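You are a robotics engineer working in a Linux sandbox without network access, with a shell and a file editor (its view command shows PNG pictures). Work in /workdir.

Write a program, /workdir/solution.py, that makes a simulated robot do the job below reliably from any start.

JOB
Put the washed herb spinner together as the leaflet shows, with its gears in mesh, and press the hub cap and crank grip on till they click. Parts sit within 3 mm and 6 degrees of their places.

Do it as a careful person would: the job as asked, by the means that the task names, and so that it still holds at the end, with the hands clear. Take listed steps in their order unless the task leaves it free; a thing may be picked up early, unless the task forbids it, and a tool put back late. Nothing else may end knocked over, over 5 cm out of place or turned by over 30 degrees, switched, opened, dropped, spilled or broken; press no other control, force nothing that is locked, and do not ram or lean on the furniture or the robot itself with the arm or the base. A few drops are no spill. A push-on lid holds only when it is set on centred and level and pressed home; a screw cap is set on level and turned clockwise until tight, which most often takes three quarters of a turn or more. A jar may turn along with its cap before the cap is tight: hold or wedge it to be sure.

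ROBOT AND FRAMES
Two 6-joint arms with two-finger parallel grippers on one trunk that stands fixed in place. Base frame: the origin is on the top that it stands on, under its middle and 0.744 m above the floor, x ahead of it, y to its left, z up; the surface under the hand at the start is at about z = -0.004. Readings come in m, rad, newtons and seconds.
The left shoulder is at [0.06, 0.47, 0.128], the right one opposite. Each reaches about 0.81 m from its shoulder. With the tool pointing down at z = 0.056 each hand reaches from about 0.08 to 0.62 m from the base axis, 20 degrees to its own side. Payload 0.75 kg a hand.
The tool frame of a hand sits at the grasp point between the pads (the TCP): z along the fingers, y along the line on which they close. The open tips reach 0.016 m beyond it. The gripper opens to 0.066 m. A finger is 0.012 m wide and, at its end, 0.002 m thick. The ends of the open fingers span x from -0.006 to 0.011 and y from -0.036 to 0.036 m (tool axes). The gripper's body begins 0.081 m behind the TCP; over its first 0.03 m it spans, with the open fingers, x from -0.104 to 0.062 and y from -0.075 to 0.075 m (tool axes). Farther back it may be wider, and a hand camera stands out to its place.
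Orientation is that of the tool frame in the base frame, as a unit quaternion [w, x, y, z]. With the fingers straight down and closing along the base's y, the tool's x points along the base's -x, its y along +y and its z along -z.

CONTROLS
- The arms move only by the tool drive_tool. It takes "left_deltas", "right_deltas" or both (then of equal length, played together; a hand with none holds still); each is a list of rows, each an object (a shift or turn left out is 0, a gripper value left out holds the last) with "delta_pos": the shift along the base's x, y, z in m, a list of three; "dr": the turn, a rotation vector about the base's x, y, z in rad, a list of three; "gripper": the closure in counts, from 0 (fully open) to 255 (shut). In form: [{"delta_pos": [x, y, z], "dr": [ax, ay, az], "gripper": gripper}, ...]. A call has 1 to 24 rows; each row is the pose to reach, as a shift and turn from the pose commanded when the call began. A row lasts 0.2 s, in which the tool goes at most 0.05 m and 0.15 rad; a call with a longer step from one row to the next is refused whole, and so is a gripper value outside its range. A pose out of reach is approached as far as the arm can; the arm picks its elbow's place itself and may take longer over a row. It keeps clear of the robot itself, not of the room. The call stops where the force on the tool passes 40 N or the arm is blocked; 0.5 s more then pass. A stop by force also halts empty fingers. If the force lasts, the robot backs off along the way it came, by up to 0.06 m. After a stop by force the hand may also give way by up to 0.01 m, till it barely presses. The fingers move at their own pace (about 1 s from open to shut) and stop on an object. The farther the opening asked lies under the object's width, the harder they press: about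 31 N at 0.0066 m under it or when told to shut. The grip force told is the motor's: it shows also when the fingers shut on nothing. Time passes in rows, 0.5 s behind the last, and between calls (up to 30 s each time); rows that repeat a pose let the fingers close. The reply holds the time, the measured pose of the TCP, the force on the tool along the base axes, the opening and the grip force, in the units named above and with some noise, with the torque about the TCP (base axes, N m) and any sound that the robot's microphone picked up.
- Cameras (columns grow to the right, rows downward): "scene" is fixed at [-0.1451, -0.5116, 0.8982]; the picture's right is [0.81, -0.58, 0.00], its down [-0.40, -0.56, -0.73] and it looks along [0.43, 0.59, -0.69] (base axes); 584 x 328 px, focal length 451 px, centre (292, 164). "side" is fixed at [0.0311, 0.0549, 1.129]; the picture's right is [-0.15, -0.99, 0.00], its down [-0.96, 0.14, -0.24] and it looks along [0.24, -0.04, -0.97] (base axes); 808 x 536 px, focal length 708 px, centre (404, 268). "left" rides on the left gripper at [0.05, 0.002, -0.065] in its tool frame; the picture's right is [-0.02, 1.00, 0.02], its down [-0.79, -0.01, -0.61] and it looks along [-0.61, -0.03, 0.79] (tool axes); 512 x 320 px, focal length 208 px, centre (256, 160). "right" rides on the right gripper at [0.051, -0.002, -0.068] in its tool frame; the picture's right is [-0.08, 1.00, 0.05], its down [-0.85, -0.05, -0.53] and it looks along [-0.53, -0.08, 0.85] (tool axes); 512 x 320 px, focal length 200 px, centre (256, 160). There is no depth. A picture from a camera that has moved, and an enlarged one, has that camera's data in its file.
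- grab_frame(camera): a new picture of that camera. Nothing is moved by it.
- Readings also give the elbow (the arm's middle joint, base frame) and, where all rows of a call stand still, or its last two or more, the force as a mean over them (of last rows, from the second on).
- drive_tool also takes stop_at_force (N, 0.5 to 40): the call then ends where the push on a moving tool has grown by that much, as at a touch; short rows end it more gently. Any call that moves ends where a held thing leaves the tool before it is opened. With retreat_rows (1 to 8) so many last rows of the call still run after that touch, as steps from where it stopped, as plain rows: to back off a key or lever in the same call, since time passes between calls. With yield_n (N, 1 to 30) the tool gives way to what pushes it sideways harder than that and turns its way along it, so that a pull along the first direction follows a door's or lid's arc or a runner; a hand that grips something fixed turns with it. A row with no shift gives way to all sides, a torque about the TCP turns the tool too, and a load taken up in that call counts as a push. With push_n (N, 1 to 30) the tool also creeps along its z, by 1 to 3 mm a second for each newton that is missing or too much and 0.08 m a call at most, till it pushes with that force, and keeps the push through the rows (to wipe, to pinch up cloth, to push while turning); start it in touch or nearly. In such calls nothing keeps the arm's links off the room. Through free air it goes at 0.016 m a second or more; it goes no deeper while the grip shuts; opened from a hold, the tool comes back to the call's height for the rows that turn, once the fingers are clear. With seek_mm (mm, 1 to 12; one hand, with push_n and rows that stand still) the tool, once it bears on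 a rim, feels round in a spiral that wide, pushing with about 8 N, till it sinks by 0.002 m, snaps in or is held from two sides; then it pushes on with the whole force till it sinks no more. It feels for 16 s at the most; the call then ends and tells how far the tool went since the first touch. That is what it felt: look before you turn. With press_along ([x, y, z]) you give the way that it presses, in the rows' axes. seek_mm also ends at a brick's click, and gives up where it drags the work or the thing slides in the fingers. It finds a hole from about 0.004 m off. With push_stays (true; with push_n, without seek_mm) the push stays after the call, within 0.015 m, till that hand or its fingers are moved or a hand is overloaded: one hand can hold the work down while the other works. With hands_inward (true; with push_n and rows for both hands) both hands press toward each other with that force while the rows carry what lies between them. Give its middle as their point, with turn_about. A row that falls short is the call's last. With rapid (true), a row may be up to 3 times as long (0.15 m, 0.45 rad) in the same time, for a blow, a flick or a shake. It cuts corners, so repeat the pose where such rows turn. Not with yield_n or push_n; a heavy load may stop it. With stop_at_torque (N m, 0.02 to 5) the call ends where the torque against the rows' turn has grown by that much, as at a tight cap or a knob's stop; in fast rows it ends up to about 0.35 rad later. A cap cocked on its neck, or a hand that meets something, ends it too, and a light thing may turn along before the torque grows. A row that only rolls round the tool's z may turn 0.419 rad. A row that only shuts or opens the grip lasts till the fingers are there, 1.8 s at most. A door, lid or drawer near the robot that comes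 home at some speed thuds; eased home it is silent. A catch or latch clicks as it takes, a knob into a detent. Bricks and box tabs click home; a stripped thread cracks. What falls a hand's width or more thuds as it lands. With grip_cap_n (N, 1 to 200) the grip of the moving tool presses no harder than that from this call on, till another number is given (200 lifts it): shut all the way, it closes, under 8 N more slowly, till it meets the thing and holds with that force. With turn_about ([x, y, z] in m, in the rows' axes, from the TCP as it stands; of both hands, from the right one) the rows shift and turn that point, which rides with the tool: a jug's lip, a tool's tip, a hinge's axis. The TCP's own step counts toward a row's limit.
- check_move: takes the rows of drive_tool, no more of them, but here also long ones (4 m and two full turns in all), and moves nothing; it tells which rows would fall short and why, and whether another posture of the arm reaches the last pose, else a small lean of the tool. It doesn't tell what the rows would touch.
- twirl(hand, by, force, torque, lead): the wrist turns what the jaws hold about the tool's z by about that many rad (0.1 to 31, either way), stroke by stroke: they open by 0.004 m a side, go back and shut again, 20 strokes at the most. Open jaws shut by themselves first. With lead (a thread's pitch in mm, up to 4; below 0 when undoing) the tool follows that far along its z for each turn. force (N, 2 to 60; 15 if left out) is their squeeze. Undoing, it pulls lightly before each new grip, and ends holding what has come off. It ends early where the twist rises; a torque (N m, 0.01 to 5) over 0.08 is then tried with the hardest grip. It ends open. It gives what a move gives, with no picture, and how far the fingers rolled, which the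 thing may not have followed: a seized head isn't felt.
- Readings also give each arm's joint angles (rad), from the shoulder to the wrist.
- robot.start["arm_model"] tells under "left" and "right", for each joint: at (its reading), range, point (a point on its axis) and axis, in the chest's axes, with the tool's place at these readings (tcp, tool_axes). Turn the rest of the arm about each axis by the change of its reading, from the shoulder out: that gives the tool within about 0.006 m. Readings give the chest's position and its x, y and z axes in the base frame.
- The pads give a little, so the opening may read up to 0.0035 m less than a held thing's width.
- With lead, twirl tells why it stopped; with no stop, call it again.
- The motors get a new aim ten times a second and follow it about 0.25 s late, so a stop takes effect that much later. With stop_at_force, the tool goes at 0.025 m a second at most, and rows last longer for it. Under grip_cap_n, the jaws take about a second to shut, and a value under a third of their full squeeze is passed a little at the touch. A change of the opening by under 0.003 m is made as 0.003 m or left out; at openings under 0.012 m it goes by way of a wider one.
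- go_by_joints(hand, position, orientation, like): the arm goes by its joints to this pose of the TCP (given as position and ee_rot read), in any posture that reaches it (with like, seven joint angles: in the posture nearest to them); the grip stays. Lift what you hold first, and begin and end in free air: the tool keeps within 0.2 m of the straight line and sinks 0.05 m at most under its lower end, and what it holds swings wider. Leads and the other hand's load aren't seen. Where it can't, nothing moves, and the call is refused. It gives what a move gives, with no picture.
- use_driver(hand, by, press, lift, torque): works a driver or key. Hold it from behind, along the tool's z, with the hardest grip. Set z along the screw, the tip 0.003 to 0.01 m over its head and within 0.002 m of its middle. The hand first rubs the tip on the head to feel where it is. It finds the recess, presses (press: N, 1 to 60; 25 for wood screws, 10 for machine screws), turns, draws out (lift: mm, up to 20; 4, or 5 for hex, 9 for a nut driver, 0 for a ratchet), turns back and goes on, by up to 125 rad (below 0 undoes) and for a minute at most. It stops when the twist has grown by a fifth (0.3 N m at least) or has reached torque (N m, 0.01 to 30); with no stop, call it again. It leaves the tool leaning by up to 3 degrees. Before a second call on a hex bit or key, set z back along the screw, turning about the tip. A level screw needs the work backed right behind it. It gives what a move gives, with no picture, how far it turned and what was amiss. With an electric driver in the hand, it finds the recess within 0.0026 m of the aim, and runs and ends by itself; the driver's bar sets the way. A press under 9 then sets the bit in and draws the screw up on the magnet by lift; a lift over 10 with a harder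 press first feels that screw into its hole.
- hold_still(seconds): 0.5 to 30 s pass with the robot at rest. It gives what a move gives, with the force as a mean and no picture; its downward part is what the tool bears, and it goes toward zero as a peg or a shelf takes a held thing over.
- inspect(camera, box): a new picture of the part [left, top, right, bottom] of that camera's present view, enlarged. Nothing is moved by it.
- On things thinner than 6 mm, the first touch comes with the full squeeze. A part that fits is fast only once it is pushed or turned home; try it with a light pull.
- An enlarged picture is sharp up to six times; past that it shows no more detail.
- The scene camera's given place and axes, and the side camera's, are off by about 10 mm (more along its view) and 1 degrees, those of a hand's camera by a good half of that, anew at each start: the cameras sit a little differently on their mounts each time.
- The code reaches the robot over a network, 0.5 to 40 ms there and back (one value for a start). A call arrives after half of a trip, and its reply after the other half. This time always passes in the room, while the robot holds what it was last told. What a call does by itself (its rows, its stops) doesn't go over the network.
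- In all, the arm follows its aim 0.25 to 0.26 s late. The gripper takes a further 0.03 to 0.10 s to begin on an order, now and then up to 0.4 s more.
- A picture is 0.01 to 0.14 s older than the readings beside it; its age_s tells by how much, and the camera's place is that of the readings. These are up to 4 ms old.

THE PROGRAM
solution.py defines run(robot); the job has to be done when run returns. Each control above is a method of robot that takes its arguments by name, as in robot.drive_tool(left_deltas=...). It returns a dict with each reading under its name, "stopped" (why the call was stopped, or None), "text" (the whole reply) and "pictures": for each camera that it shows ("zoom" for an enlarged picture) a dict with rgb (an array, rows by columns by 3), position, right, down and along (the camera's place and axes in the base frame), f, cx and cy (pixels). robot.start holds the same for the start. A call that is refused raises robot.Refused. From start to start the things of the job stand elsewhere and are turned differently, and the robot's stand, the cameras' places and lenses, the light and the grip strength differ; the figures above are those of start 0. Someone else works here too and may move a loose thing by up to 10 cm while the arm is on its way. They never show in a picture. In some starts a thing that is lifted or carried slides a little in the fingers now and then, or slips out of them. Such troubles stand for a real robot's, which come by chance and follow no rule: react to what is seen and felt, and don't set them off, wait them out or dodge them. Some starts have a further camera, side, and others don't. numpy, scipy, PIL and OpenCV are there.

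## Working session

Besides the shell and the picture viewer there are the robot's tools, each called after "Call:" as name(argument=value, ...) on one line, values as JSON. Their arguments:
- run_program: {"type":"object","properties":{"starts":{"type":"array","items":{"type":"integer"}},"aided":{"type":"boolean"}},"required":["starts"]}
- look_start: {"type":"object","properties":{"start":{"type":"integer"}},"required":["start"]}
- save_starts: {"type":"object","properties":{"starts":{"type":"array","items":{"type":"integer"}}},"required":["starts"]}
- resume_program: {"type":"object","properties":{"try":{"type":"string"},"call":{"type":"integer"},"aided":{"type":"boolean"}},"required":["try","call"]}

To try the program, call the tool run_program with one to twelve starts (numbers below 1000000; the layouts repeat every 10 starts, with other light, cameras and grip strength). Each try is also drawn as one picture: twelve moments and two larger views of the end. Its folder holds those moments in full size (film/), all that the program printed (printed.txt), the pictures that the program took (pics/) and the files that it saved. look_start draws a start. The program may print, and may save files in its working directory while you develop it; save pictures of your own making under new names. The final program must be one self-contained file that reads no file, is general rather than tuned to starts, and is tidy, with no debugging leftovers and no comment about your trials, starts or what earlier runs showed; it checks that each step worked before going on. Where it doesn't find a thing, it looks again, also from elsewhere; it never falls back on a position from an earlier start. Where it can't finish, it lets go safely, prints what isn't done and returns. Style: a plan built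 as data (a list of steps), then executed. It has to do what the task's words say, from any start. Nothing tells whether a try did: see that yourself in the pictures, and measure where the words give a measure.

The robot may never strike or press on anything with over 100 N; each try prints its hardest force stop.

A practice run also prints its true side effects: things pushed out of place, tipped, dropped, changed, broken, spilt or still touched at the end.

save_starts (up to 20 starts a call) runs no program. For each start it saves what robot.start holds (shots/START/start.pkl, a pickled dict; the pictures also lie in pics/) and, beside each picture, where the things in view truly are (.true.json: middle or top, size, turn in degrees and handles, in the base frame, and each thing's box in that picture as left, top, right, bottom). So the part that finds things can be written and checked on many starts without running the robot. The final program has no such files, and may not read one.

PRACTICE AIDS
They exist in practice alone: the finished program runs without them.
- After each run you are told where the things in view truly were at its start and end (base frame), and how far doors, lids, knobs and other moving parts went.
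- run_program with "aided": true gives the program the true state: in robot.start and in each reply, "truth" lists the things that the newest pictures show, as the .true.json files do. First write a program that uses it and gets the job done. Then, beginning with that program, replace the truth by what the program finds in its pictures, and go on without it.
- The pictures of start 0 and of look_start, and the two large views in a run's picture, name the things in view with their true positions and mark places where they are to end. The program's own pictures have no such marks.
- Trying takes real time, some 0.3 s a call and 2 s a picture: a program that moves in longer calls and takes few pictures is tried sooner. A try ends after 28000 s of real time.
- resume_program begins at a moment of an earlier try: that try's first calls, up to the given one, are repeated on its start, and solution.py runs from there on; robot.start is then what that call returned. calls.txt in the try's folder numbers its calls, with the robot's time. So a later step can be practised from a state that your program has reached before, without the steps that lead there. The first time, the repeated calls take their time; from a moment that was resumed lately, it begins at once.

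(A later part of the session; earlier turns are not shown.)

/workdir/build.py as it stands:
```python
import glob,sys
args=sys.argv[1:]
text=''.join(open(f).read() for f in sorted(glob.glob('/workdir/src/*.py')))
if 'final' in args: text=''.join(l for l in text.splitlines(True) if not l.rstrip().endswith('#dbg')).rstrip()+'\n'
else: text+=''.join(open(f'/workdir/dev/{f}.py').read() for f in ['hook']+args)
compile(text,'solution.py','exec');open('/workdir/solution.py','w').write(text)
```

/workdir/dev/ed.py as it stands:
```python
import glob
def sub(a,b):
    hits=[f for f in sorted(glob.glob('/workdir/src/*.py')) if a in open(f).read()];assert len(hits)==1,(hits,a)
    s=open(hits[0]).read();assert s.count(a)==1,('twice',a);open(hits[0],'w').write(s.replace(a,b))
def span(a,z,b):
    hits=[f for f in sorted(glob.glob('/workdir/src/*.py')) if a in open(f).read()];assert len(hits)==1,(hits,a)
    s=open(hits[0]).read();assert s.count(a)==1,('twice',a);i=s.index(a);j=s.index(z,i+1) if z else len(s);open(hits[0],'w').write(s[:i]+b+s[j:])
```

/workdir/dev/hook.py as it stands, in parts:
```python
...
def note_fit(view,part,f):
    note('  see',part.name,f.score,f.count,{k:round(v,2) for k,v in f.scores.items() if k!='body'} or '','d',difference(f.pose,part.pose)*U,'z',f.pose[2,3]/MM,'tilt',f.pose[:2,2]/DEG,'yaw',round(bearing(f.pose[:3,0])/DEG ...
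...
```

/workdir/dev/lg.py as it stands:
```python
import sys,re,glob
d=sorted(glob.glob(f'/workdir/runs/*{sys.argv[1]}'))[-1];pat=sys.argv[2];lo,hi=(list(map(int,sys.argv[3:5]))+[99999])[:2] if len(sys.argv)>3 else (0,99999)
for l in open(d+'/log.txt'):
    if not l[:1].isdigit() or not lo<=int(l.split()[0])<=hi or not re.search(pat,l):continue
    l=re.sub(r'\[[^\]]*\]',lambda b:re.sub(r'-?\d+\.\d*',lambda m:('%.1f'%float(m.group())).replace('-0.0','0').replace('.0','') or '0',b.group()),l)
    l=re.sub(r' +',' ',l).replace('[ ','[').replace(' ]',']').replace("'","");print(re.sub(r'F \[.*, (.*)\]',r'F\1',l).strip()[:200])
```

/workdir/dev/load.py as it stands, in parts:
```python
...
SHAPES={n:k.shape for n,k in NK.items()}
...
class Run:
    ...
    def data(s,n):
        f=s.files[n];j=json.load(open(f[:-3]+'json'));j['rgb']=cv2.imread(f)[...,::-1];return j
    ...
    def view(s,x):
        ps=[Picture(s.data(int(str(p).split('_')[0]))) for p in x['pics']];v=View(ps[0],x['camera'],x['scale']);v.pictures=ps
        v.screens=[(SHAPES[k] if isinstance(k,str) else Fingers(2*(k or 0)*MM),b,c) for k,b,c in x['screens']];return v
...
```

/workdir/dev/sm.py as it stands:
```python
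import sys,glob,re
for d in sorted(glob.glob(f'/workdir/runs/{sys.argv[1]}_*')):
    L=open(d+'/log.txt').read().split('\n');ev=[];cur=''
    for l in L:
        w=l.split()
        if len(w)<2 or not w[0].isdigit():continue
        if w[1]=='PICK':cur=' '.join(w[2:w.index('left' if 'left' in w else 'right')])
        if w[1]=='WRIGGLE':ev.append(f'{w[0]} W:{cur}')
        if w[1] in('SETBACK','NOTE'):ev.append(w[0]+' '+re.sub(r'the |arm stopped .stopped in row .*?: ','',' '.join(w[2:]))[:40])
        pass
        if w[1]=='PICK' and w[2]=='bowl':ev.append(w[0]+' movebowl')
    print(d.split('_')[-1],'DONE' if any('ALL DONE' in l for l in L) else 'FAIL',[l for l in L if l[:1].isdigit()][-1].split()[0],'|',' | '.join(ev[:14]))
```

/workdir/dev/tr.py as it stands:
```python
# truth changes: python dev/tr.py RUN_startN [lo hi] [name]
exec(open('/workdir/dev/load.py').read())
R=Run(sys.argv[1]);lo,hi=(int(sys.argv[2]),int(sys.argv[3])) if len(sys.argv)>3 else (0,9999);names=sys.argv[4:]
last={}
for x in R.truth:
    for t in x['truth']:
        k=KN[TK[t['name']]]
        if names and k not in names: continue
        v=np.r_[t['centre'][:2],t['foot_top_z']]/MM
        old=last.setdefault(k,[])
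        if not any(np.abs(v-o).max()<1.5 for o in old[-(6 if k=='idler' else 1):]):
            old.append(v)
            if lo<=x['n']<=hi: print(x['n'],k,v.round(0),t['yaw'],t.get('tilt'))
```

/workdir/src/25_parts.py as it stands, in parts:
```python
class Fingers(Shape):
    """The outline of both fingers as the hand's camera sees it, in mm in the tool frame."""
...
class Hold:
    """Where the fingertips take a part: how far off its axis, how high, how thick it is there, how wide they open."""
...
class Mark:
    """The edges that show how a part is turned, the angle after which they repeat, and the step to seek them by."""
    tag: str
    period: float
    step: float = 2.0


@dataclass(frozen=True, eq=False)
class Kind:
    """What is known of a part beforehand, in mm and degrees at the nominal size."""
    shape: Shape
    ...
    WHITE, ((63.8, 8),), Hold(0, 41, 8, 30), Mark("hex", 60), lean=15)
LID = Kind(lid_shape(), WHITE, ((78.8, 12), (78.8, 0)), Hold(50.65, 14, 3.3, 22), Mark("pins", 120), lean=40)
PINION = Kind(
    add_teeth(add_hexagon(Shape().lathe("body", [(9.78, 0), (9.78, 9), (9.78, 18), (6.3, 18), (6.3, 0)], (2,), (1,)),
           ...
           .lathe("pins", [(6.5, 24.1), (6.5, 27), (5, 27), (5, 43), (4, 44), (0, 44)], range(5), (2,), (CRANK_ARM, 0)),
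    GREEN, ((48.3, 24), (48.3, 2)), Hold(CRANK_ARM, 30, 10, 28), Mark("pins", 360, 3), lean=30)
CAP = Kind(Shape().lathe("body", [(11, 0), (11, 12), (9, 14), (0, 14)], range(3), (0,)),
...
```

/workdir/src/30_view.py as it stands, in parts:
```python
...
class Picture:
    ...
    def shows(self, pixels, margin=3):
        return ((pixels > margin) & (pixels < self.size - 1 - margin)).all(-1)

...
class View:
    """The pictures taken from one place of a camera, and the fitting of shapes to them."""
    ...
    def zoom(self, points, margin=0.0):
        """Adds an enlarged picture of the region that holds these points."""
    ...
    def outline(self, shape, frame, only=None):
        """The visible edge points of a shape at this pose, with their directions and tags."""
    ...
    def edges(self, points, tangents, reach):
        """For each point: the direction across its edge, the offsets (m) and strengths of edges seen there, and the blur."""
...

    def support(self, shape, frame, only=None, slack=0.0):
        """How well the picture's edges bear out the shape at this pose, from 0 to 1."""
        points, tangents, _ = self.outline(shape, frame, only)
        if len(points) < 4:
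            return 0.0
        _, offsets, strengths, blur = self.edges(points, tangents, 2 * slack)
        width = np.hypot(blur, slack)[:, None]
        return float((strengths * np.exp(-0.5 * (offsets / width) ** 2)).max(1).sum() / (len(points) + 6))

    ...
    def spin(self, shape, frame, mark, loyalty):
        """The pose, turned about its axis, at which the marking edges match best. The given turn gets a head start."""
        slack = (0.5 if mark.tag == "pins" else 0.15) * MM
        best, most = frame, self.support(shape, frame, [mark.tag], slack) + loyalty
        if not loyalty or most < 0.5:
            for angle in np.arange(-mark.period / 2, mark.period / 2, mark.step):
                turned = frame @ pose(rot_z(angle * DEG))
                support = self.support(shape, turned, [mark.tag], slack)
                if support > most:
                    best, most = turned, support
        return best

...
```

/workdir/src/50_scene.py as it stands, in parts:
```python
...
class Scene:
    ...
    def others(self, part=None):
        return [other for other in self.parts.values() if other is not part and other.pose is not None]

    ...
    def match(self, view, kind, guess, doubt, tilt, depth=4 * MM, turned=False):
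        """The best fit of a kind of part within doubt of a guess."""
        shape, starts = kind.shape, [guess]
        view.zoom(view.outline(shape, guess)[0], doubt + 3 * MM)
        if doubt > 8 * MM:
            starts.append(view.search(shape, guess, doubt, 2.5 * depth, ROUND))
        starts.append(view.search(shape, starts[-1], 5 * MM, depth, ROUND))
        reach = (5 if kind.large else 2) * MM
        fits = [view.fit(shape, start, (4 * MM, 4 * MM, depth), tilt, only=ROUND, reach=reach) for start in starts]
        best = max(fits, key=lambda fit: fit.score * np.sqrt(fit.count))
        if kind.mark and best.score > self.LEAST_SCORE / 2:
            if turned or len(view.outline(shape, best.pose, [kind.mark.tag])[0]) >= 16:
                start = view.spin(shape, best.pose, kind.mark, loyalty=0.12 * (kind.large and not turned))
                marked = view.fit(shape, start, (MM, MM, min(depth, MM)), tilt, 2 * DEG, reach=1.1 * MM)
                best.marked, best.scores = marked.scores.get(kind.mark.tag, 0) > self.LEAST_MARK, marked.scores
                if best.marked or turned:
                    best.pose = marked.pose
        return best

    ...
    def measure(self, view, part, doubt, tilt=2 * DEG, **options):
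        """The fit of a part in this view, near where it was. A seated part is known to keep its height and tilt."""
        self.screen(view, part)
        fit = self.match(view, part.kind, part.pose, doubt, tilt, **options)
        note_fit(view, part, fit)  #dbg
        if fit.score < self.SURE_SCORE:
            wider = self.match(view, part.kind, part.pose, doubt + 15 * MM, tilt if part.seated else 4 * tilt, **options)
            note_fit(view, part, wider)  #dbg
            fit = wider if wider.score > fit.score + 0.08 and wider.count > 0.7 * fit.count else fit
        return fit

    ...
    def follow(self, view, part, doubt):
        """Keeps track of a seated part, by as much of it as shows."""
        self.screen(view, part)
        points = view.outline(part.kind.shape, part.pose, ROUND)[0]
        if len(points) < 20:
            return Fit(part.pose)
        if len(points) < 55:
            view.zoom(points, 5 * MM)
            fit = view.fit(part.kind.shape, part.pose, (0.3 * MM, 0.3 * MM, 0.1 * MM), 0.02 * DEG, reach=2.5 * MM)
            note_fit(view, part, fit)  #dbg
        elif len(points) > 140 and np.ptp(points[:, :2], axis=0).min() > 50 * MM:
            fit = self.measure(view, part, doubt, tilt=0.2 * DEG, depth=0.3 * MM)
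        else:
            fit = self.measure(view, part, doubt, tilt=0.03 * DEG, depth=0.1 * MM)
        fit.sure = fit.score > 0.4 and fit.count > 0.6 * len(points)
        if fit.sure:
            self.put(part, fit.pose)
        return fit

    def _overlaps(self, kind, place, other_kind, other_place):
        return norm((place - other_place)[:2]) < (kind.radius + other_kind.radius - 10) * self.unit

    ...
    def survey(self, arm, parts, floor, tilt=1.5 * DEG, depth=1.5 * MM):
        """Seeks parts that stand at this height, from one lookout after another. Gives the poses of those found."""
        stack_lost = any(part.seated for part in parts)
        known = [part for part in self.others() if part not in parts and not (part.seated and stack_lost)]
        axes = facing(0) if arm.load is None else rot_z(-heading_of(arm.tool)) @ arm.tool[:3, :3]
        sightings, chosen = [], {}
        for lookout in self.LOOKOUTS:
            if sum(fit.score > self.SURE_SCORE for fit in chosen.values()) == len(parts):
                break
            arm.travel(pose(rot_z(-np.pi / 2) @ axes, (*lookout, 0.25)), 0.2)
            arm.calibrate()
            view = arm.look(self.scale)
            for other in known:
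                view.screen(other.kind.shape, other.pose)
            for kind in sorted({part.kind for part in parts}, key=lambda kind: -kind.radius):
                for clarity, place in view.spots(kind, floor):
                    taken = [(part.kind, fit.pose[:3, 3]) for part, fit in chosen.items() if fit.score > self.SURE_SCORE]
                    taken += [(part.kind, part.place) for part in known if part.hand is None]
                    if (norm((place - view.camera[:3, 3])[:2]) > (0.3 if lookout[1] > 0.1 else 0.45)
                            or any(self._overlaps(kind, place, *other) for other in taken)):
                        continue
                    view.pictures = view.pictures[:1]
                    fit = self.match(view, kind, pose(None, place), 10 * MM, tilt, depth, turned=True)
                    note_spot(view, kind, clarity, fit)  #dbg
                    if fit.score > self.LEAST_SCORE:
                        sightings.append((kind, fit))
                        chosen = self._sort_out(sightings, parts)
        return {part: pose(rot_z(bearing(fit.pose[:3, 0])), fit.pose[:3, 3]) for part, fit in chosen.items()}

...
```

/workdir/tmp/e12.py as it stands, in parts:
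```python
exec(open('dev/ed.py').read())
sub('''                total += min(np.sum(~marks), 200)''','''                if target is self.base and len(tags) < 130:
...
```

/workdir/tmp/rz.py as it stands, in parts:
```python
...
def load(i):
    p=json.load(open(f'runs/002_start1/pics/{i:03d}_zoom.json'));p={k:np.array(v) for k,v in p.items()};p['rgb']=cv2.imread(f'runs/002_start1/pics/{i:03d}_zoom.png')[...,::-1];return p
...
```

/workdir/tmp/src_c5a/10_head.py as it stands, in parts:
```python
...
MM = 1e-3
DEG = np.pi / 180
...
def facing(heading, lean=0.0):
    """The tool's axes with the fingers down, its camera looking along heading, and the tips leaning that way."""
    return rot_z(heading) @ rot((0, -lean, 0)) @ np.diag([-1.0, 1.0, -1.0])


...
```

```bash
cd /workdir && cat > tmp/q3.py <<'EOF'
exec(open('dev/load.py').read())
import collections
c=collections.defaultdict(list)
for d in sorted(glob.glob('runs/022_*')):
    R=Run(d[-11:]);L=open(d+'/log.txt').read().split('\n');cur=''
    ctx={}
    for l in L[::-1]:
        m=re.match(r"(\d+) +(PEEK|ERR|CHECK|grip|PICK) *([a-z ]*)",l)
        if m: cur=m[2]+' '+(m[3].strip() or cur.split(' ',1)[1])
        m=re.match(r"(\d+) +(see|spot)",l)
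        if m: ctx[int(m[1])]=cur
    for x in R.views:
        k,T=x['items'][0]
        if NK[k].mark and x['tag']=='see':
            v=View(Picture(R.data(int(str(x['pics'][0]).split('_')[0]))) if 'P0' not in globals() else P0,x['camera'],x['scale']);P0=v.pictures[0]
            v.screens=[(SHAPES[q] if isinstance(q,str) else Fingers(2*(q or 0)*MM),b,cc) for q,b,cc in x['screens']]
            c[k,ctx[x['n']]].append(len(v.outline(SHAPES[k],T,[NK[k].mark.tag])[0]))
for k in sorted(c): print(k,np.percentile(c[k],[0,10,50,100]).astype(int))
EOF
python tmp/q3.py
```

```text
('idler', 'CHECK idler') [128 130 144 147]
('idler', 'ERR idler') [ 77  94 103 106]
('idler', 'PEEK idler') [ 93 101 103 106]
('idler', 'PICK idler') [ 92  97 100 139]
('idler', 'grip idler') [ 83 105 130 150]
('lid', 'CHECK crank wheel') [0 0 0 0]
('lid', 'CHECK idler') [  0   0  50 109]
('lid', 'CHECK lid') [121 126 137 162]
('lid', 'CHECK pinion') [161 161 162 163]
('lid', 'ERR crank wheel') [0 0 0 0]
('lid', 'ERR idler') [  0   0  37 108]
('lid', 'ERR lid') [ 93  94 125 140]
('lid', 'ERR pinion') [ 68  98 115 152]
('lid', 'PEEK crank wheel') [0 0 0 3]
('lid', 'PEEK idler') [ 53  53 101 161]
('lid', 'PEEK lid') [ 94  94 114 140]
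('lid', 'PEEK pinion') [106 106 129 161]
('lid', 'PICK crank wheel left') [0 0 0 0]
('lid', 'grip lid') [ 74  97 114 162]
('pinion', 'CHECK pinion') [25 25 25 26]
('pinion', 'ERR crank wheel') [26 26 26 27]
('pinion', 'ERR idler') [25 25 25 36]
('pinion', 'ERR pinion') [25 26 36 36]
('pinion', 'PEEK pinion') [36 36 36 36]
('pinion', 'PICK pinion left') [36 36 36 36]
('pinion', 'grip pinion') [36 36 36 36]
('pinion', 'grip pinion left') [36 36 36 36]
('plate', 'CHECK drive plate') [64 64 65 67]
('plate', 'CHECK lid') [63 63 64 67]
('plate', 'ERR drive plate') [36 36 40 48]
('plate', 'ERR lid') [ 0  0 43 65]
('plate', 'ERR pinion') [65 65 67 68]
('plate', 'PEEK drive plate') [36 37 40 48]
('plate', 'PEEK lid') [66 66 66 67]
('plate', 'grip drive plate') [64 64 65 68]
('wheel', 'CHECK crank grip') [ 0  0  4 19]
('wheel', 'CHECK crank wheel') [125 133 142 143]
('wheel', 'CHECK hub cap') [ 92 116 142 144]
('wheel', 'ERR crank grip') [  0   0  56 136]
('wheel', 'ERR crank wheel') [ 77  77  93 115]
('wheel', 'ERR hub cap') [ 29  57 142 144]
('wheel', 'PEEK crank grip') [140 140 142 143]
('wheel', 'PEEK crank wheel') [ 77  78  92 114]
('wheel', 'PEEK hub cap') [ 88 114 143 145]
('wheel', 'PICK basket left') [  0 136 143 146]
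('wheel', 'PICK crank wheel left') [114 114 117 144]
('wheel', 'grip crank wheel') [138 138 142 144]
```

```bash
cd /workdir && cat > tmp/e13.py <<'EOF'
exec(open('dev/ed.py').read())
span('''    """The edges that show how a part is turned''','''

@dataclass(frozen=True, eq=False)''','''    """The edges that show how a part is turned."""
    tag: str
    period: float  # the angle after which they repeat
    step: float = 2.0  # the angle between two turns that are tried,
    slack: float = 0.15  # and how far off an edge may lie in such a try
    least: int = 16  # how many of their points have to be in view
''')
sub('Mark("pins", 120), lean=40)','\n           Mark("pins", 120, 2, 0.5, 45), lean=40)')
sub('Hold(50.65, 14, 3.3, 22), \n','Hold(50.65, 14, 3.3, 22),\n')
sub('Mark("pins", 360, 3)','Mark("pins", 360, 3, 0.5, 45)')
span('''    def support(self''','''        return float((strengths''','''    def shows(self, shape, frame, mark):
        return len(self.outline(shape, frame, [mark.tag])[0]) >= mark.least

    def support(self, shape, frame, mark):
        """How well the picture's edges bear out a shape's mark at this pose, from 0 to 1."""
        points, tangents, _ = self.outline(shape, frame, [mark.tag])
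        if len(points) < mark.least:
            return 0.0
        _, offsets, strengths, blur = self.edges(points, tangents, 2 * mark.slack * MM)
        width = np.hypot(blur, mark.slack * MM)[:, None]
''')
sub('''        slack = (0.5 if mark.tag == "pins" else 0.15) * MM
        best, most = frame, self.support(shape, frame, [mark.tag], slack) + loyalty''','''        best, most = frame, self.support(shape, frame, mark) + loyalty''')
sub('self.support(shape, turned, [mark.tag], slack)','self.support(shape, turned, mark)')
sub('if turned or len(view.outline(shape, best.pose, [kind.mark.tag])[0]) >= 16:','if turned or view.shows(shape, best.pose, kind.mark):')
span('''            view.zoom(points, 5 * MM)
''','''            note_fit(view, part, fit)  #dbg
        elif''','''            view.zoom(points, 7 * MM)
            for spread, reach in ((0.3 * MM, 2.5 * MM), (2.5 * MM, 7 * MM)):
                fit = view.fit(part.kind.shape, part.pose, (spread, spread, 0.1 * MM), 0.02 * DEG, reach=reach)
                if fit.score > self.SURE_SCORE:
                    break
''')
span('''        stack_lost = any(''','''        axes = facing(0) if''','''        known = [other for other in self.others() if not any(
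            part.pose is not None and other.hand is None and self._overlaps(part.kind, part.place, other.kind, other.place)
            for part in parts)]
''')
EOF
python tmp/e13.py && python build.py
```

```text
(no output)
```

Call:
run_program(starts=[61,62,63,64,65,66,67,68,69,70], aided=true)

```text
start 61: the program ran to its end; ended at 669 s after 928 calls; force stops 0; side effects: none; picture: runs/023_start61/film.png
truly, at the start (base frame, m): spinner bowl middle [0.424, 0.183, 0.036], turned -88.0 degrees; spinner basket middle [0.486, 0.329, 0.026], turned -93.0 degrees; drive plate middle [0.259, 0.361, 0.023], turned -89.0 degrees; spinner lid middle [0.442, -0.026, 0.009], turned -67.0 degrees; pinion gear middle [0.239, 0.217, 0.005], turned -39.0 degrees; idler gear middle [0.301, 0.171, 0.005], turned -76.0 degrees; idler gear middle [0.378, -0.137, 0.005], turned -70.0 degrees; idler gear middle [0.328, -0.107, 0.005], turned -89.0 degrees; crank wheel middle [0.292, 0.002, 0.017], turned -125.0 degrees; hub cap middle [0.2, 0.08, 0.003], turned 124.0 degrees; crank grip middle [0.421, 0.446, 0.009], turned 71.0 degrees; filter housing middle [0.347, -0.214, 0.059], turned 82.0 degrees; filter housing middle [0.22, -0.261, 0.059], turned 47.0 degrees; filter housing middle [0.476, -0.217, 0.059], turned 61.0 degrees; carbon cartridge middle [0.286, -0.332, 0.042], turned -43.0 degrees; resin cartridge middle [0.375, -0.335, 0.042], turned -136.0 degrees
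truly, at the end (base frame, m): spinner bowl middle [0.424, 0.185, 0.036], turned -89.0 degrees; spinner basket middle [0.425, 0.184, 0.035], turned -104.0 degrees; drive plate middle [0.425, 0.184, 0.086], turned -104.0 degrees; spinner lid middle [0.425, 0.184, 0.081], turned -19.0 degrees; pinion gear middle [0.425, 0.184, 0.089], turned 9.0 degrees; idler gear middle [0.45, 0.176, 0.089], turned -87.0 degrees; idler gear middle [0.419, 0.21, 0.089], turned 154.0 degrees; idler gear middle [0.405, 0.167, 0.089], turned 107.0 degrees; crank wheel middle [0.425, 0.184, 0.101], turned -136.0 degrees; hub cap middle [0.425, 0.184, 0.111], turned 154.0 degrees; crank grip middle [0.4, 0.16, 0.12], turned -64.0 degrees; seal ring middle [0.234, -0.462, 0.011], turned -109.0 degrees; carbon cartridge middle [0.286, -0.332, 0.042], turned -43.0 degrees; purple lolly stick middle [0.233, 0.628, 0.044], turned -87.0 degrees; resin cartridge middle [0.375, -0.335, 0.042], turned -136.0 degrees; seal ring middle [0.205, -0.547, 0.011], turned -109.0 degrees

start 62: the program ran to its end; ended at 869 s after 1173 calls; force stops 0; side effects: none; picture: runs/023_start62/film.png
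truly, at the start (base frame, m): spinner bowl middle [0.449, 0.158, 0.039], turned -63.0 degrees; spinner basket middle [0.477, 0.379, 0.029], turned -102.0 degrees; drive plate middle [0.315, 0.378, 0.026], turned -80.0 degrees; spinner lid middle [0.483, -0.02, 0.012], turned -83.0 degrees; pinion gear middle [0.245, 0.234, 0.008], turned -87.0 degrees; idler gear middle [0.307, 0.491, 0.008], turned -116.0 degrees; idler gear middle [0.318, 0.15, 0.008], turned -108.0 degrees; idler gear middle [0.304, 0.071, 0.008], turned -82.0 degrees; crank wheel middle [0.289, -0.04, 0.02], turned -61.0 degrees; hub cap middle [0.424, -0.161, 0.006], turned 73.0 degrees; crank grip middle [0.294, -0.113, 0.013], turned 60.0 degrees; sediment cartridge middle [0.451, -0.36, 0.045], turned -60.0 degrees; filter base middle [0.398, -0.554, 0.023], turned -81.0 degrees; carbon cartridge middle [0.294, -0.372, 0.045], turned -99.0 degrees; resin cartridge middle [0.352, -0.33, 0.045], turned -121.0 degrees; water filter leaflet middle [0.635, -0.513, 0.129], turned -84.0 degrees
truly, at the end (base frame, m): spinner bowl middle [0.451, 0.155, 0.039], turned -64.0 degrees; spinner basket middle [0.451, 0.155, 0.038], turned -166.0 degrees; drive plate middle [0.451, 0.154, 0.089], turned -113.0 degrees; spinner lid middle [0.451, 0.154, 0.084], turned -109.0 degrees; pinion gear middle [0.451, 0.154, 0.092], turned -45.0 degrees; idler gear middle [0.434, 0.174, 0.092], turned -165.0 degrees; idler gear middle [0.442, 0.13, 0.092], turned 52.0 degrees; idler gear middle [0.477, 0.159, 0.092], turned 77.0 degrees; crank wheel middle [0.452, 0.154, 0.104], turned 67.0 degrees; hub cap middle [0.451, 0.154, 0.113], turned -117.0 degrees; crank grip middle [0.082, 0.261, 0.009], turned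 -98.0 degrees; carbon cartridge middle [0.294, -0.372, 0.045], turned -99.0 degrees; purple lolly stick middle [0.254, 0.627, 0.047], turned -82.0 degrees; orange lolly stick middle [0.328, 0.637, 0.047], turned -82.0 degrees; seal ring middle [0.227, -0.542, 0.015], turned -71.0 degrees; resin cartridge middle [0.352, -0.33, 0.045], turned -121.0 degrees
Not done: place crank grip, press crank grip - the crank grip is not where it should be

start 63: the program ran to its end; ended at 565 s after 902 calls; force stops 0; side effects: none; picture: runs/023_start63/film.png
truly, at the start (base frame, m): spinner bowl middle [0.367, 0.237, 0.038], turned -86.0 degrees; spinner basket middle [0.438, 0.434, 0.029], turned -74.0 degrees; drive plate middle [0.286, 0.413, 0.026], turned -70.0 degrees; spinner lid middle [0.455, 0.041, 0.012], turned -91.0 degrees; pinion gear middle [0.365, -0.064, 0.008], turned -120.0 degrees; idler gear middle [0.206, 0.243, 0.008], turned -44.0 degrees; idler gear middle [0.261, 0.194, 0.008], turned -91.0 degrees; idler gear middle [0.348, 0.533, 0.008], turned -116.0 degrees; crank wheel middle [0.318, 0.027, 0.02], turned -77.0 degrees; hub cap middle [0.218, -0.023, 0.006], turned 99.0 degrees; crank grip middle [0.214, 0.147, 0.013], turned 138.0 degrees; seal ring middle [0.301, -0.459, 0.015], turned -90.0 degrees; carbon cartridge middle [0.345, -0.331, 0.045], turned -83.0 degrees; filter base middle [0.483, -0.537, 0.022], turned -107.0 degrees; seal ring middle [0.3, -0.558, 0.015], turned -90.0 degrees; seal rest middle [0.3, -0.558, 0.006], turned -90.0 degrees
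truly, at the end (base frame, m): spinner bowl middle [0.366, 0.235, 0.038], turned -85.0 degrees; spinner basket middle [0.367, 0.235, 0.038], turned -98.0 degrees; drive plate middle [0.367, 0.234, 0.088], turned -84.0 degrees; spinner lid middle [0.366, 0.234, 0.083], turned -155.0 degrees; pinion gear middle [0.367, 0.234, 0.09], turned -143.0 degrees; idler gear middle [0.369, 0.26, 0.09], turned 4.0 degrees; idler gear middle [0.343, 0.223, 0.09], turned -166.0 degrees; idler gear middle [0.387, 0.219, 0.09], turned -143.0 degrees; crank wheel middle [0.367, 0.234, 0.103], turned -124.0 degrees; hub cap middle [0.367, 0.234, 0.112], turned 54.0 degrees; crank grip middle [0.347, 0.205, 0.121], turned 153.0 degrees; seal ring middle [0.301, -0.459, 0.015], turned -90.0 degrees; purple lolly stick middle [0.27, 0.632, 0.047], turned -70.0 degrees; seal ring middle [0.3, -0.558, 0.015], turned -90.0 degrees; carbon cartridge middle [0.345, -0.331, 0.045], turned -83.0 degrees; seal rest middle [0.3, -0.558, 0.006], turned -90.0 degrees

start 64: the program ran to its end; ended at 623 s after 861 calls; force stops 0; side effects: none; picture: runs/023_start64/film.png
truly, at the start (base frame, m): spinner bowl middle [0.408, 0.157, 0.033], turned -84.0 degrees; spinner basket middle [0.246, 0.369, 0.023], turned -121.0 degrees; drive plate middle [0.455, 0.406, 0.02], turned -80.0 degrees; spinner lid middle [0.468, -0.068, 0.007], turned -103.0 degrees; pinion gear middle [0.237, 0.5, 0.003], turned -98.0 degrees; idler gear middle [0.262, 0.233, 0.003], turned -93.0 degrees; idler gear middle [0.225, 0.157, 0.003], turned -84.0 degrees; idler gear middle [0.327, -0.175, 0.003], turned -127.0 degrees; crank wheel middle [0.282, -0.045, 0.015], turned -83.0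 degrees; hub cap middle [0.256, 0.041, 0.001], turned 112.0 degrees; crank grip middle [0.358, -0.103, 0.007], turned 102.0 degrees; orange lolly stick middle [0.353, 0.611, 0.042], turned -91.0 degrees; green lolly stick middle [0.428, 0.61, 0.042], turned -91.0 degrees; purple lolly stick middle [0.278, 0.612, 0.042], turned -91.0 degrees; filter housing middle [0.404, -0.227, 0.051], turned 142.0 degrees; filter housing middle [0.281, -0.259, 0.051], turned 109.0 degrees
truly, at the end (base frame, m): spinner bowl middle [0.498, 0.082, 0.033], turned -81.0 degrees; spinner basket middle [0.499, 0.082, 0.032], turned -126.0 degrees; drive plate middle [0.499, 0.081, 0.081], turned -103.0 degrees; spinner lid middle [0.498, 0.081, 0.077], turned -170.0 degrees; pinion gear middle [0.34, 0.181, 0.003], turned 123.0 degrees; idler gear middle [0.262, 0.233, 0.003], turned -93.0 degrees; idler gear middle [0.225, 0.157, 0.003], turned -84.0 degrees; idler gear middle [0.327, -0.175, 0.003], turned -127.0 degrees; crank wheel middle [0.282, -0.045, 0.015], turned -83.0 degrees; hub cap middle [0.256, 0.041, 0.001], turned 112.0 degrees; crank grip middle [0.358, -0.103, 0.007], turned 102.0 degrees; resin cartridge middle [0.284, -0.381, 0.04], turned -107.0 degrees; purple lolly stick middle [0.278, 0.612, 0.042], turned -91.0 degrees; carbon cartridge middle [0.217, -0.375, 0.04], turned -78.0 degrees; filter housing middle [0.343, -0.33, 0.051], turned 102.0 degrees; orange lolly stick middle [0.353, 0.611, 0.042], turned -91.0 degrees
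Not done: place pinion, place idler 1, place idler 2, place idler 3, place crank wheel, place hub cap, press hub cap, place crank grip, press crank grip - the seat of the pinion is out of reach

start 65: the program ran to its end; ended at 612 s after 882 calls; force stops 0; side effects: none; picture: runs/023_start65/film.png
truly, at the start (base frame, m): spinner bowl middle [0.388, 0.118, 0.032], turned -100.0 degrees; spinner basket middle [0.529, 0.311, 0.022], turned -99.0 degrees; drive plate middle [0.358, 0.325, 0.019], turned -75.0 degrees; spinner lid middle [0.477, -0.038, 0.005], turned -74.0 degrees; pinion gear middle [0.49, 0.4, 0.001], turned -95.0 degrees; idler gear middle [0.322, -0.096, 0.001], turned -98.0 degrees; idler gear middle [0.24, 0.145, 0.001], turned -96.0 degrees; idler gear middle [0.226, 0.078, 0.001], turned -133.0 degrees; crank wheel middle [0.25, -0.042, 0.013], turned -92.0 degrees; hub cap middle [0.234, 0.248, -0.002], turned 80.0 degrees; crank grip middle [0.158, -0.138, 0.005], turned 112.0 degrees; sediment cartridge middle [0.421, -0.381, 0.038], turned -59.0 degrees; resin cartridge middle [0.352, -0.379, 0.038], turned -83.0 degrees; carbon cartridge middle [0.272, -0.392, 0.038], turned -42.0 degrees; filter base middle [0.4, -0.58, 0.016], turned -119.0 degrees; filter housing middle [0.485, -0.303, 0.053], turned 122.0 degrees
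truly, at the end (base frame, m): spinner bowl middle [0.386, 0.118, 0.032], turned -100.0 degrees; spinner basket middle [0.386, 0.118, 0.031], turned -147.0 degrees; drive plate middle [0.385, 0.118, 0.082], turned -90.0 degrees; spinner lid middle [0.385, 0.118, 0.077], turned -73.0 degrees; pinion gear middle [0.385, 0.118, 0.084], turned -149.0 degrees; idler gear middle [0.403, 0.138, 0.084], turned 60.0 degrees; idler gear middle [0.359, 0.124, 0.084], turned -36.0 degrees; idler gear middle [0.393, 0.093, 0.084], turned -109.0 degrees; crank wheel middle [0.385, 0.118, 0.097], turned -154.0 degrees; hub cap middle [0.385, 0.118, 0.106], turned 78.0 degrees; crank grip middle [0.353, 0.102, 0.115], turned 157.0 degrees; carbon cartridge middle [0.272, -0.392, 0.038], turned -42.0 degrees; resin cartridge middle [0.352, -0.379, 0.038], turned -83.0 degrees; purple lolly stick middle [0.368, 0.594, 0.04], turned -97.0 degrees; seal ring middle [0.213, -0.482, 0.007], turned -107.0 degrees; filter housing middle [0.189, -0.309, 0.053], turned 40.0 degrees

start 66: the program ran to its end; ended at 705 s after 945 calls; force stops 0; side effects: none; picture: runs/023_start66/film.png
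truly, at the start (base frame, m): spinner bowl middle [0.395, 0.217, 0.033], turned -121.0 degrees; spinner basket middle [0.486, 0.408, 0.024], turned -106.0 degrees; drive plate middle [0.283, 0.409, 0.02], turned -60.0 degrees; spinner lid middle [0.467, -0.039, 0.007], turned -98.0 degrees; pinion gear middle [0.32, -0.101, 0.003], turned -63.0 degrees; idler gear middle [0.384, -0.114, 0.003], turned -85.0 degrees; idler gear middle [0.269, 0.179, 0.003], turned -81.0 degrees; idler gear middle [0.206, 0.142, 0.003], turned -75.0 degrees; crank wheel middle [0.282, 0.014, 0.015], turned -74.0 degrees; hub cap middle [0.272, 0.27, 0.001], turned 118.0 degrees; crank grip middle [0.385, 0.543, 0.007], turned 80.0 degrees; filter base middle [0.403, -0.508, 0.018], turned -73.0 degrees; resin cartridge middle [0.343, -0.325, 0.04], turned -124.0 degrees; sediment cartridge middle [0.504, -0.342, 0.04], turned -136.0 degrees; filter housing middle [0.474, -0.271, 0.057], turned 91.0 degrees; seal ring middle [0.233, -0.424, 0.01], turned -90.0 degrees
truly, at the end (base frame, m): spinner bowl middle [0.395, 0.218, 0.033], turned -122.0 degrees; spinner basket middle [0.396, 0.218, 0.032], turned -138.0 degrees; drive plate middle [0.396, 0.218, 0.082], turned -75.0 degrees; spinner lid middle [0.396, 0.218, 0.078], turned -86.0 degrees; pinion gear middle [0.396, 0.218, 0.085], turned 164.0 degrees; idler gear middle [0.417, 0.232, 0.085], turned 121.0 degrees; idler gear middle [0.398, 0.192, 0.085], turned -118.0 degrees; idler gear middle [0.373, 0.229, 0.085], turned -43.0 degrees; crank wheel middle [0.396, 0.218, 0.097], turned -131.0 degrees; hub cap middle [0.396, 0.218, 0.107], turned 178.0 degrees; crank grip middle [0.374, 0.191, 0.115], turned -42.0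 degrees; seal ring middle [0.233, -0.424, 0.01], turned -90.0 degrees; seal ring middle [0.233, -0.521, 0.01], turned -90.0 degrees; purple lolly stick middle [0.28, 0.632, 0.042], turned -71.0 degrees; resin cartridge middle [0.343, -0.325, 0.04], turned -124.0 degrees; carbon cartridge middle [0.245, -0.316, 0.04], turned -88.0 degrees

start 67: the program ran to its end; ended at 573 s after 862 calls; force stops 0; side effects: none; picture: runs/023_start67/film.png
truly, at the start (base frame, m): spinner bowl middle [0.382, 0.192, 0.036], turned -80.0 degrees; spinner basket middle [0.239, 0.383, 0.026], turned -87.0 degrees; drive plate middle [0.495, 0.407, 0.022], turned -88.0 degrees; spinner lid middle [0.472, 0.044, 0.008], turned -88.0 degrees; pinion gear middle [0.248, 0.141, 0.003], turned -71.0 degrees; idler gear middle [0.294, 0.513, 0.003], turned -101.0 degrees; idler gear middle [0.342, -0.112, 0.003], turned -91.0 degrees; idler gear middle [0.184, 0.207, 0.003], turned -105.0 degrees; crank wheel middle [0.312, 0.018, 0.016], turned -105.0 degrees; hub cap middle [0.182, -0.022, 0.001], turned 118.0 degrees; crank grip middle [0.204, 0.277, 0.008], turned 57.0 degrees; resin cartridge middle [0.335, -0.353, 0.04], turned -115.0 degrees; filter base middle [0.443, -0.534, 0.017], turned -115.0 degrees; sediment cartridge middle [0.448, -0.334, 0.04], turned -108.0 degrees; filter housing middle [0.416, -0.257, 0.055], turned 113.0 degrees; seal ring middle [0.231, -0.489, 0.009], turned -83.0 degrees
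truly, at the end (base frame, m): spinner bowl middle [0.381, 0.19, 0.036], turned -80.0 degrees; spinner basket middle [0.382, 0.191, 0.035], turned -81.0 degrees; drive plate middle [0.382, 0.19, 0.089], turned -118.0 degrees; spinner lid middle [0.382, 0.19, 0.084], turned 153.0 degrees; pinion gear middle [0.382, 0.19, 0.091], turned -117.0 degrees; idler gear middle [0.357, 0.202, 0.091], turned -136.0 degrees; idler gear middle [0.383, 0.162, 0.091], turned 105.0 degrees; idler gear middle [0.405, 0.204, 0.091], turned -64.0 degrees; crank wheel middle [0.382, 0.19, 0.105], turned -129.0 degrees; hub cap middle [0.382, 0.19, 0.115], turned 74.0 degrees; crank grip middle [0.359, 0.161, 0.124], turned 56.0 degrees; resin cartridge middle [0.335, -0.353, 0.04], turned -115.0 degrees; seal ring middle [0.231, -0.489, 0.009], turned -83.0 degrees; seal rest middle [0.231, -0.489, 0.0], turned -83.0 degrees; seal ring middle [0.22, -0.398, 0.009], turned -83.0 degrees; carbon cartridge middle [0.265, -0.314, 0.04], turned -87.0 degrees

start 68: the program ran to its end; ended at 651 s after 941 calls; force stops 0; side effects: none; picture: runs/023_start68/film.png
truly, at the start (base frame, m): spinner bowl middle [0.396, 0.136, 0.038], turned -78.0 degrees; spinner basket middle [0.299, 0.34, 0.028], turned -100.0 degrees; drive plate middle [0.486, 0.364, 0.024], turned -76.0 degrees; spinner lid middle [0.449, -0.062, 0.01], turned -78.0 degrees; pinion gear middle [0.254, 0.116, 0.005], turned -113.0 degrees; idler gear middle [0.196, 0.15, 0.005], turned -93.0 degrees; idler gear middle [0.266, 0.163, 0.005], turned -96.0 degrees; idler gear middle [0.373, 0.448, 0.005], turned -74.0 degrees; crank wheel middle [0.266, -0.055, 0.018], turned -93.0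 degrees; hub cap middle [0.282, -0.143, 0.003], turned 83.0 degrees; crank grip middle [0.309, -0.205, 0.01], turned 56.0 degrees; filter housing middle [0.356, -0.247, 0.058], turned 40.0 degrees; filter housing middle [0.26, -0.287, 0.058], turned 116.0 degrees; filter housing middle [0.451, -0.306, 0.058], turned 102.0 degrees; resin cartridge middle [0.359, -0.371, 0.042], turned -108.0 degrees; carbon cartridge middle [0.265, -0.386, 0.042], turned -111.0 degrees
truly, at the end (base frame, m): spinner bowl middle [0.398, 0.135, 0.038], turned -79.0 degrees; spinner basket middle [0.398, 0.134, 0.037], turned -113.0 degrees; drive plate middle [0.398, 0.134, 0.09], turned -108.0 degrees; spinner lid middle [0.399, 0.134, 0.085], turned -59.0 degrees; pinion gear middle [0.398, 0.134, 0.093], turned 13.0 degrees; idler gear middle [0.371, 0.133, 0.093], turned -66.0 degrees; idler gear middle [0.413, 0.111, 0.093], turned -68.0 degrees; idler gear middle [0.411, 0.158, 0.093], turned -114.0 degrees; crank wheel middle [0.398, 0.134, 0.106], turned -156.0 degrees; hub cap middle [0.398, 0.134, 0.116], turned 112.0 degrees; crank grip middle [0.364, 0.119, 0.125], turned -109.0 degrees; carbon cartridge middle [0.265, -0.386, 0.042], turned -111.0 degrees; purple lolly stick middle [0.275, 0.602, 0.044], turned -89.0 degrees; orange lolly stick middle [0.35, 0.604, 0.044], turned -89.0 degrees; resin cartridge middle [0.359, -0.371, 0.042], turned -108.0 degrees; seal ring middle [0.201, -0.5, 0.013], turned -104.0 degrees

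start 69: the program ran to its end; ended at 593 s after 828 calls; force stops 0; side effects: none; picture: runs/023_start69/film.png
truly, at the start (base frame, m): spinner bowl middle [0.38, 0.207, 0.034], turned -101.0 degrees; spinner basket middle [0.279, 0.39, 0.025], turned -108.0 degrees; drive plate middle [0.471, 0.399, 0.021], turned -90.0 degrees; spinner lid middle [0.458, 0.006, 0.008], turned -87.0 degrees; pinion gear middle [0.253, 0.084, 0.004], turned -62.0 degrees; idler gear middle [0.409, -0.142, 0.004], turned -124.0 degrees; idler gear middle [0.226, 0.155, 0.004], turned -93.0 degrees; idler gear middle [0.306, 0.505, 0.004], turned -68.0 degrees; crank wheel middle [0.305, -0.021, 0.016], turned -60.0 degrees; hub cap middle [0.162, 0.23, 0.002], turned 72.0 degrees; crank grip middle [0.332, -0.162, 0.009], turned 95.0 degrees; filter housing middle [0.397, -0.255, 0.061], turned 96.0 degrees; filter housing middle [0.249, -0.27, 0.061], turned 99.0 degrees; filter housing middle [0.501, -0.243, 0.061], turned 52.0 degrees; resin cartridge middle [0.321, -0.318, 0.041], turned -72.0 degrees; sediment cartridge middle [0.497, -0.343, 0.041], turned -120.0 degrees
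truly, at the end (base frame, m): spinner bowl middle [0.38, 0.207, 0.034], turned -100.0 degrees; spinner basket middle [0.38, 0.207, 0.033], turned -120.0 degrees; drive plate middle [0.381, 0.206, 0.083], turned -120.0 degrees; spinner lid middle [0.381, 0.206, 0.078], turned -55.0 degrees; pinion gear middle [0.381, 0.206, 0.085], turned -59.0 degrees; idler gear middle [0.356, 0.204, 0.085], turned -77.0 degrees; idler gear middle [0.396, 0.185, 0.085], turned -125.0 degrees; crank wheel middle [0.38, 0.206, 0.097], turned 16.0 degrees; hub cap middle [0.381, 0.206, 0.106], turned 103.0 degrees; crank grip middle [0.413, 0.216, 0.115], turned -56.0 degrees; carbon cartridge middle [0.296, -0.388, 0.041], turned -45.0 degrees; seal ring middle [0.199, -0.464, 0.01], turned -84.0 degrees; purple lolly stick middle [0.3, 0.651, 0.043], turned -104.0 degrees; orange lolly stick middle [0.372, 0.632, 0.043], turned -104.0 degrees; resin cartridge middle [0.321, -0.318, 0.041], turned -72.0 degrees; seal ring middle [0.21, -0.559, 0.01], turned -84.0 degrees

start 70: the program ran to its end; ended at 601 s after 906 calls; force stops 0; side effects: none; picture: runs/023_start70/film.png
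truly, at the start (base frame, m): spinner bowl middle [0.38, 0.183, 0.036], turned -63.0 degrees; spinner basket middle [0.268, 0.36, 0.026], turned -121.0 degrees; drive plate middle [0.453, 0.37, 0.023], turned -97.0 degrees; spinner lid middle [0.459, -0.045, 0.009], turned -102.0 degrees; pinion gear middle [0.518, 0.448, 0.005], turned -72.0 degrees; idler gear middle [0.269, -0.138, 0.005], turned -94.0 degrees; idler gear middle [0.26, 0.169, 0.005], turned -111.0 degrees; idler gear middle [0.256, 0.121, 0.005], turned -63.0 degrees; crank wheel middle [0.322, -0.016, 0.017], turned -99.0 degrees; hub cap middle [0.225, 0.013, 0.003], turned 87.0 degrees; crank grip middle [0.173, 0.218, 0.009], turned 78.0 degrees; sediment cartridge middle [0.452, -0.395, 0.042], turned -106.0 degrees; resin cartridge middle [0.34, -0.371, 0.042], turned -116.0 degrees; filter base middle [0.369, -0.571, 0.019], turned -107.0 degrees; filter housing middle [0.486, -0.293, 0.056], turned 103.0 degrees; seal ring middle [0.226, -0.458, 0.012], turned -92.0 degrees
truly, at the end (base frame, m): spinner bowl middle [0.38, 0.182, 0.036], turned -63.0 degrees; spinner basket middle [0.38, 0.181, 0.035], turned -117.0 degrees; drive plate middle [0.322, 0.399, 0.023], turned -104.0 degrees; spinner lid middle [0.459, -0.045, 0.009], turned -102.0 degrees; pinion gear middle [0.518, 0.448, 0.005], turned -72.0 degrees; idler gear middle [0.269, -0.138, 0.005], turned -94.0 degrees; idler gear middle [0.26, 0.169, 0.005], turned -111.0 degrees; idler gear middle [0.256, 0.121, 0.005], turned -63.0 degrees; crank wheel middle [0.322, -0.016, 0.017], turned -99.0 degrees; hub cap middle [0.225, 0.013, 0.003], turned 87.0 degrees; crank grip middle [0.173, 0.218, 0.009], turned 78.0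 degrees; resin cartridge middle [0.34, -0.371, 0.042], turned -116.0 degrees; purple lolly stick middle [0.29, 0.614, 0.044], turned -92.0 degrees; carbon cartridge middle [0.209, -0.366, 0.042], turned -140.0 degrees; seal ring middle [0.226, -0.458, 0.012], turned -92.0 degrees; orange lolly stick middle [0.365, 0.612, 0.044], turned -92.0 degrees
Not done: place drive plate, place lid, place pinion, place idler 1, place idler 2, place idler 3, place crank wheel, place hub cap, press hub cap, place crank grip, press crank grip - the left arm stopped (stopped in row 20 (left hand): the held thing left the tool; the commanded pose is now the measured one)
```

```bash
cd /workdir; python dev/sm.py 023; echo 62; python dev/tr.py 023_start62 2 9999 grip | tail -22; python dev/lg.py 023_start62 'PICK|SET|TEXT|grip [0-9.]+ [0-9.]+$|see crank grip' 800 990 | cut -c1-130 | head -40; echo 64; python dev/tr.py 023_start64 2 9999 bowl
```

```text
start61 DONE 928 | 714 W:crank wheel | 878 W:crank grip
start62 FAIL 1173 | 100 basket is not where it should be | 204 left held thing left tool; commanded pos | 357 W:lid | 515 W:idler 1 | 679 W:idler 3 | 731 W:crank wheel | 917 left held thing left tool; commanded pos | 996 crank grip is not where it should be | 1073 crank grip is not where it should be | 1157 crank grip is not where it should be
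start63 DONE 902 | 
start64 FAIL 861 | 366 W:lid | 438 W:lid | 462 lid is not where it should be | 507 left arm stopped (out of reach) | 622 seat of pinion is out of reach | 692 seat of pinion is out of reach | 764 seat of pinion is out of reach | 834 seat of pinion is out of reach
start65 DONE 882 | 
start66 DONE 945 | 313 pinion is not where it should be | 340 pinion is not where it should be
start67 DONE 862 | 489 W:idler 1
start68 DONE 941 | 283 W:lid | 363 W:pinion
start69 DONE 828 | 647 W:hub cap
start70 FAIL 906 | 124 crank grip is nowhere to be seen | 284 W:drive plate | 345 W:drive plate | 406 W:drive plate | 419 drive plate does not go down onto its se | 525 W:drive plate | 570 W:drive plate | 631 W:drive plate | 644 drive plate does not go down onto its se | 754 W:drive plate | 795 W:drive plate | 844 W:drive plate | 857 drive plate does not go down onto its se | 890 left held thing left tool; commanded pos
62
914 grip [ 296. -115.   33.   60.] 60.0 0
917 grip [ 67. 145.  -3.  21.] -98.0 90
919 grip [ 80. 249.  -4.  23.] 82.0 90
920 grip [ 82. 261.  -2.  21.] -98.0 90
810 PICK hub cap left -60.0 0.0 1 0.03 [238.8 43.2 -0.1]
833 grip 20.2 21.43
889 TEXT None heard: snap
894 PICK crank grip left -75.0 30.0 1 0.56 [294.9 -113.5 -3.2]
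898 see crank grip 0.61 125 d [4.2 1.6 2 0.2 -0.4 0] z -1.21 tilt [-0.4 -0.2] yaw -0.0
901 see crank grip 0.68 138 d [-0.5 0 -0.6 0 0 0] z -1.81 tilt [-0.4 -0.3] yaw -0.0
904 see crank grip 0.71 135 d [0 -0.4 0.6 0 -0.1 0] z -1.18 tilt [-0.5 -0.3] yaw -0.0
907 see crank grip 0.73 133 d [-0.3 0.1 -0.6 0.1 0.1 0] z -1.81 tilt [-0.4 -0.3] yaw -0.0
910 see crank grip 0.75 133 d [0.1 0.1 0 0 0 0] z -1.8 tilt [-0.4 -0.3] yaw -0.0
911 grip 19.6 20.46
913 see crank grip 0.73 111 d [-0.1 0 0.1 0 0 0] z -1.7 tilt [-0.4 -0.4] yaw -0.0
916 see crank grip 0.73 111 d [0 -0.1 0 0 0 0] z 33.22 tilt [-0.9 -0.2] yaw -0.2
916 SET DOWN crank grip [178.9 24.6 28] -75.05
917 TEXT stopped in row 18 (left hand): the held thing left the tool; the commanded pose is now the measured one heard: thud | sto
917 SETBACK the left arm stopped (stopped in row 18 (left hand): the held thing left the tool; the commanded pose is now the measu
990 see crank grip 0.32 142 d [-0.7 0.4 0.1 1.3 1.9 0.1] z 114.64 tilt [3.4 -5.9] yaw 0.2
64
325 bowl [419. 152.  -6.  71.] -85.0 0
330 bowl [438. 144.  -6.  71.] -82.0 0
335 bowl [454. 137.  -6.  71.] -82.0 0
339 bowl [470. 130.  -6.  71.] -81.0 0
343 bowl [481. 126.  -6.  71.] -78.0 0
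348 bowl [496. 118.  -6.  71.] -79.0 0
367 bowl [500. 116.  -6.  71.] -80.0 0
410 bowl [501. 112.  -6.  71.] -80.0 0
420 bowl [498.  85.  -6.  71.] -81.0 0
439 bowl [498.  82.  -6.  71.] -81.0 0
```

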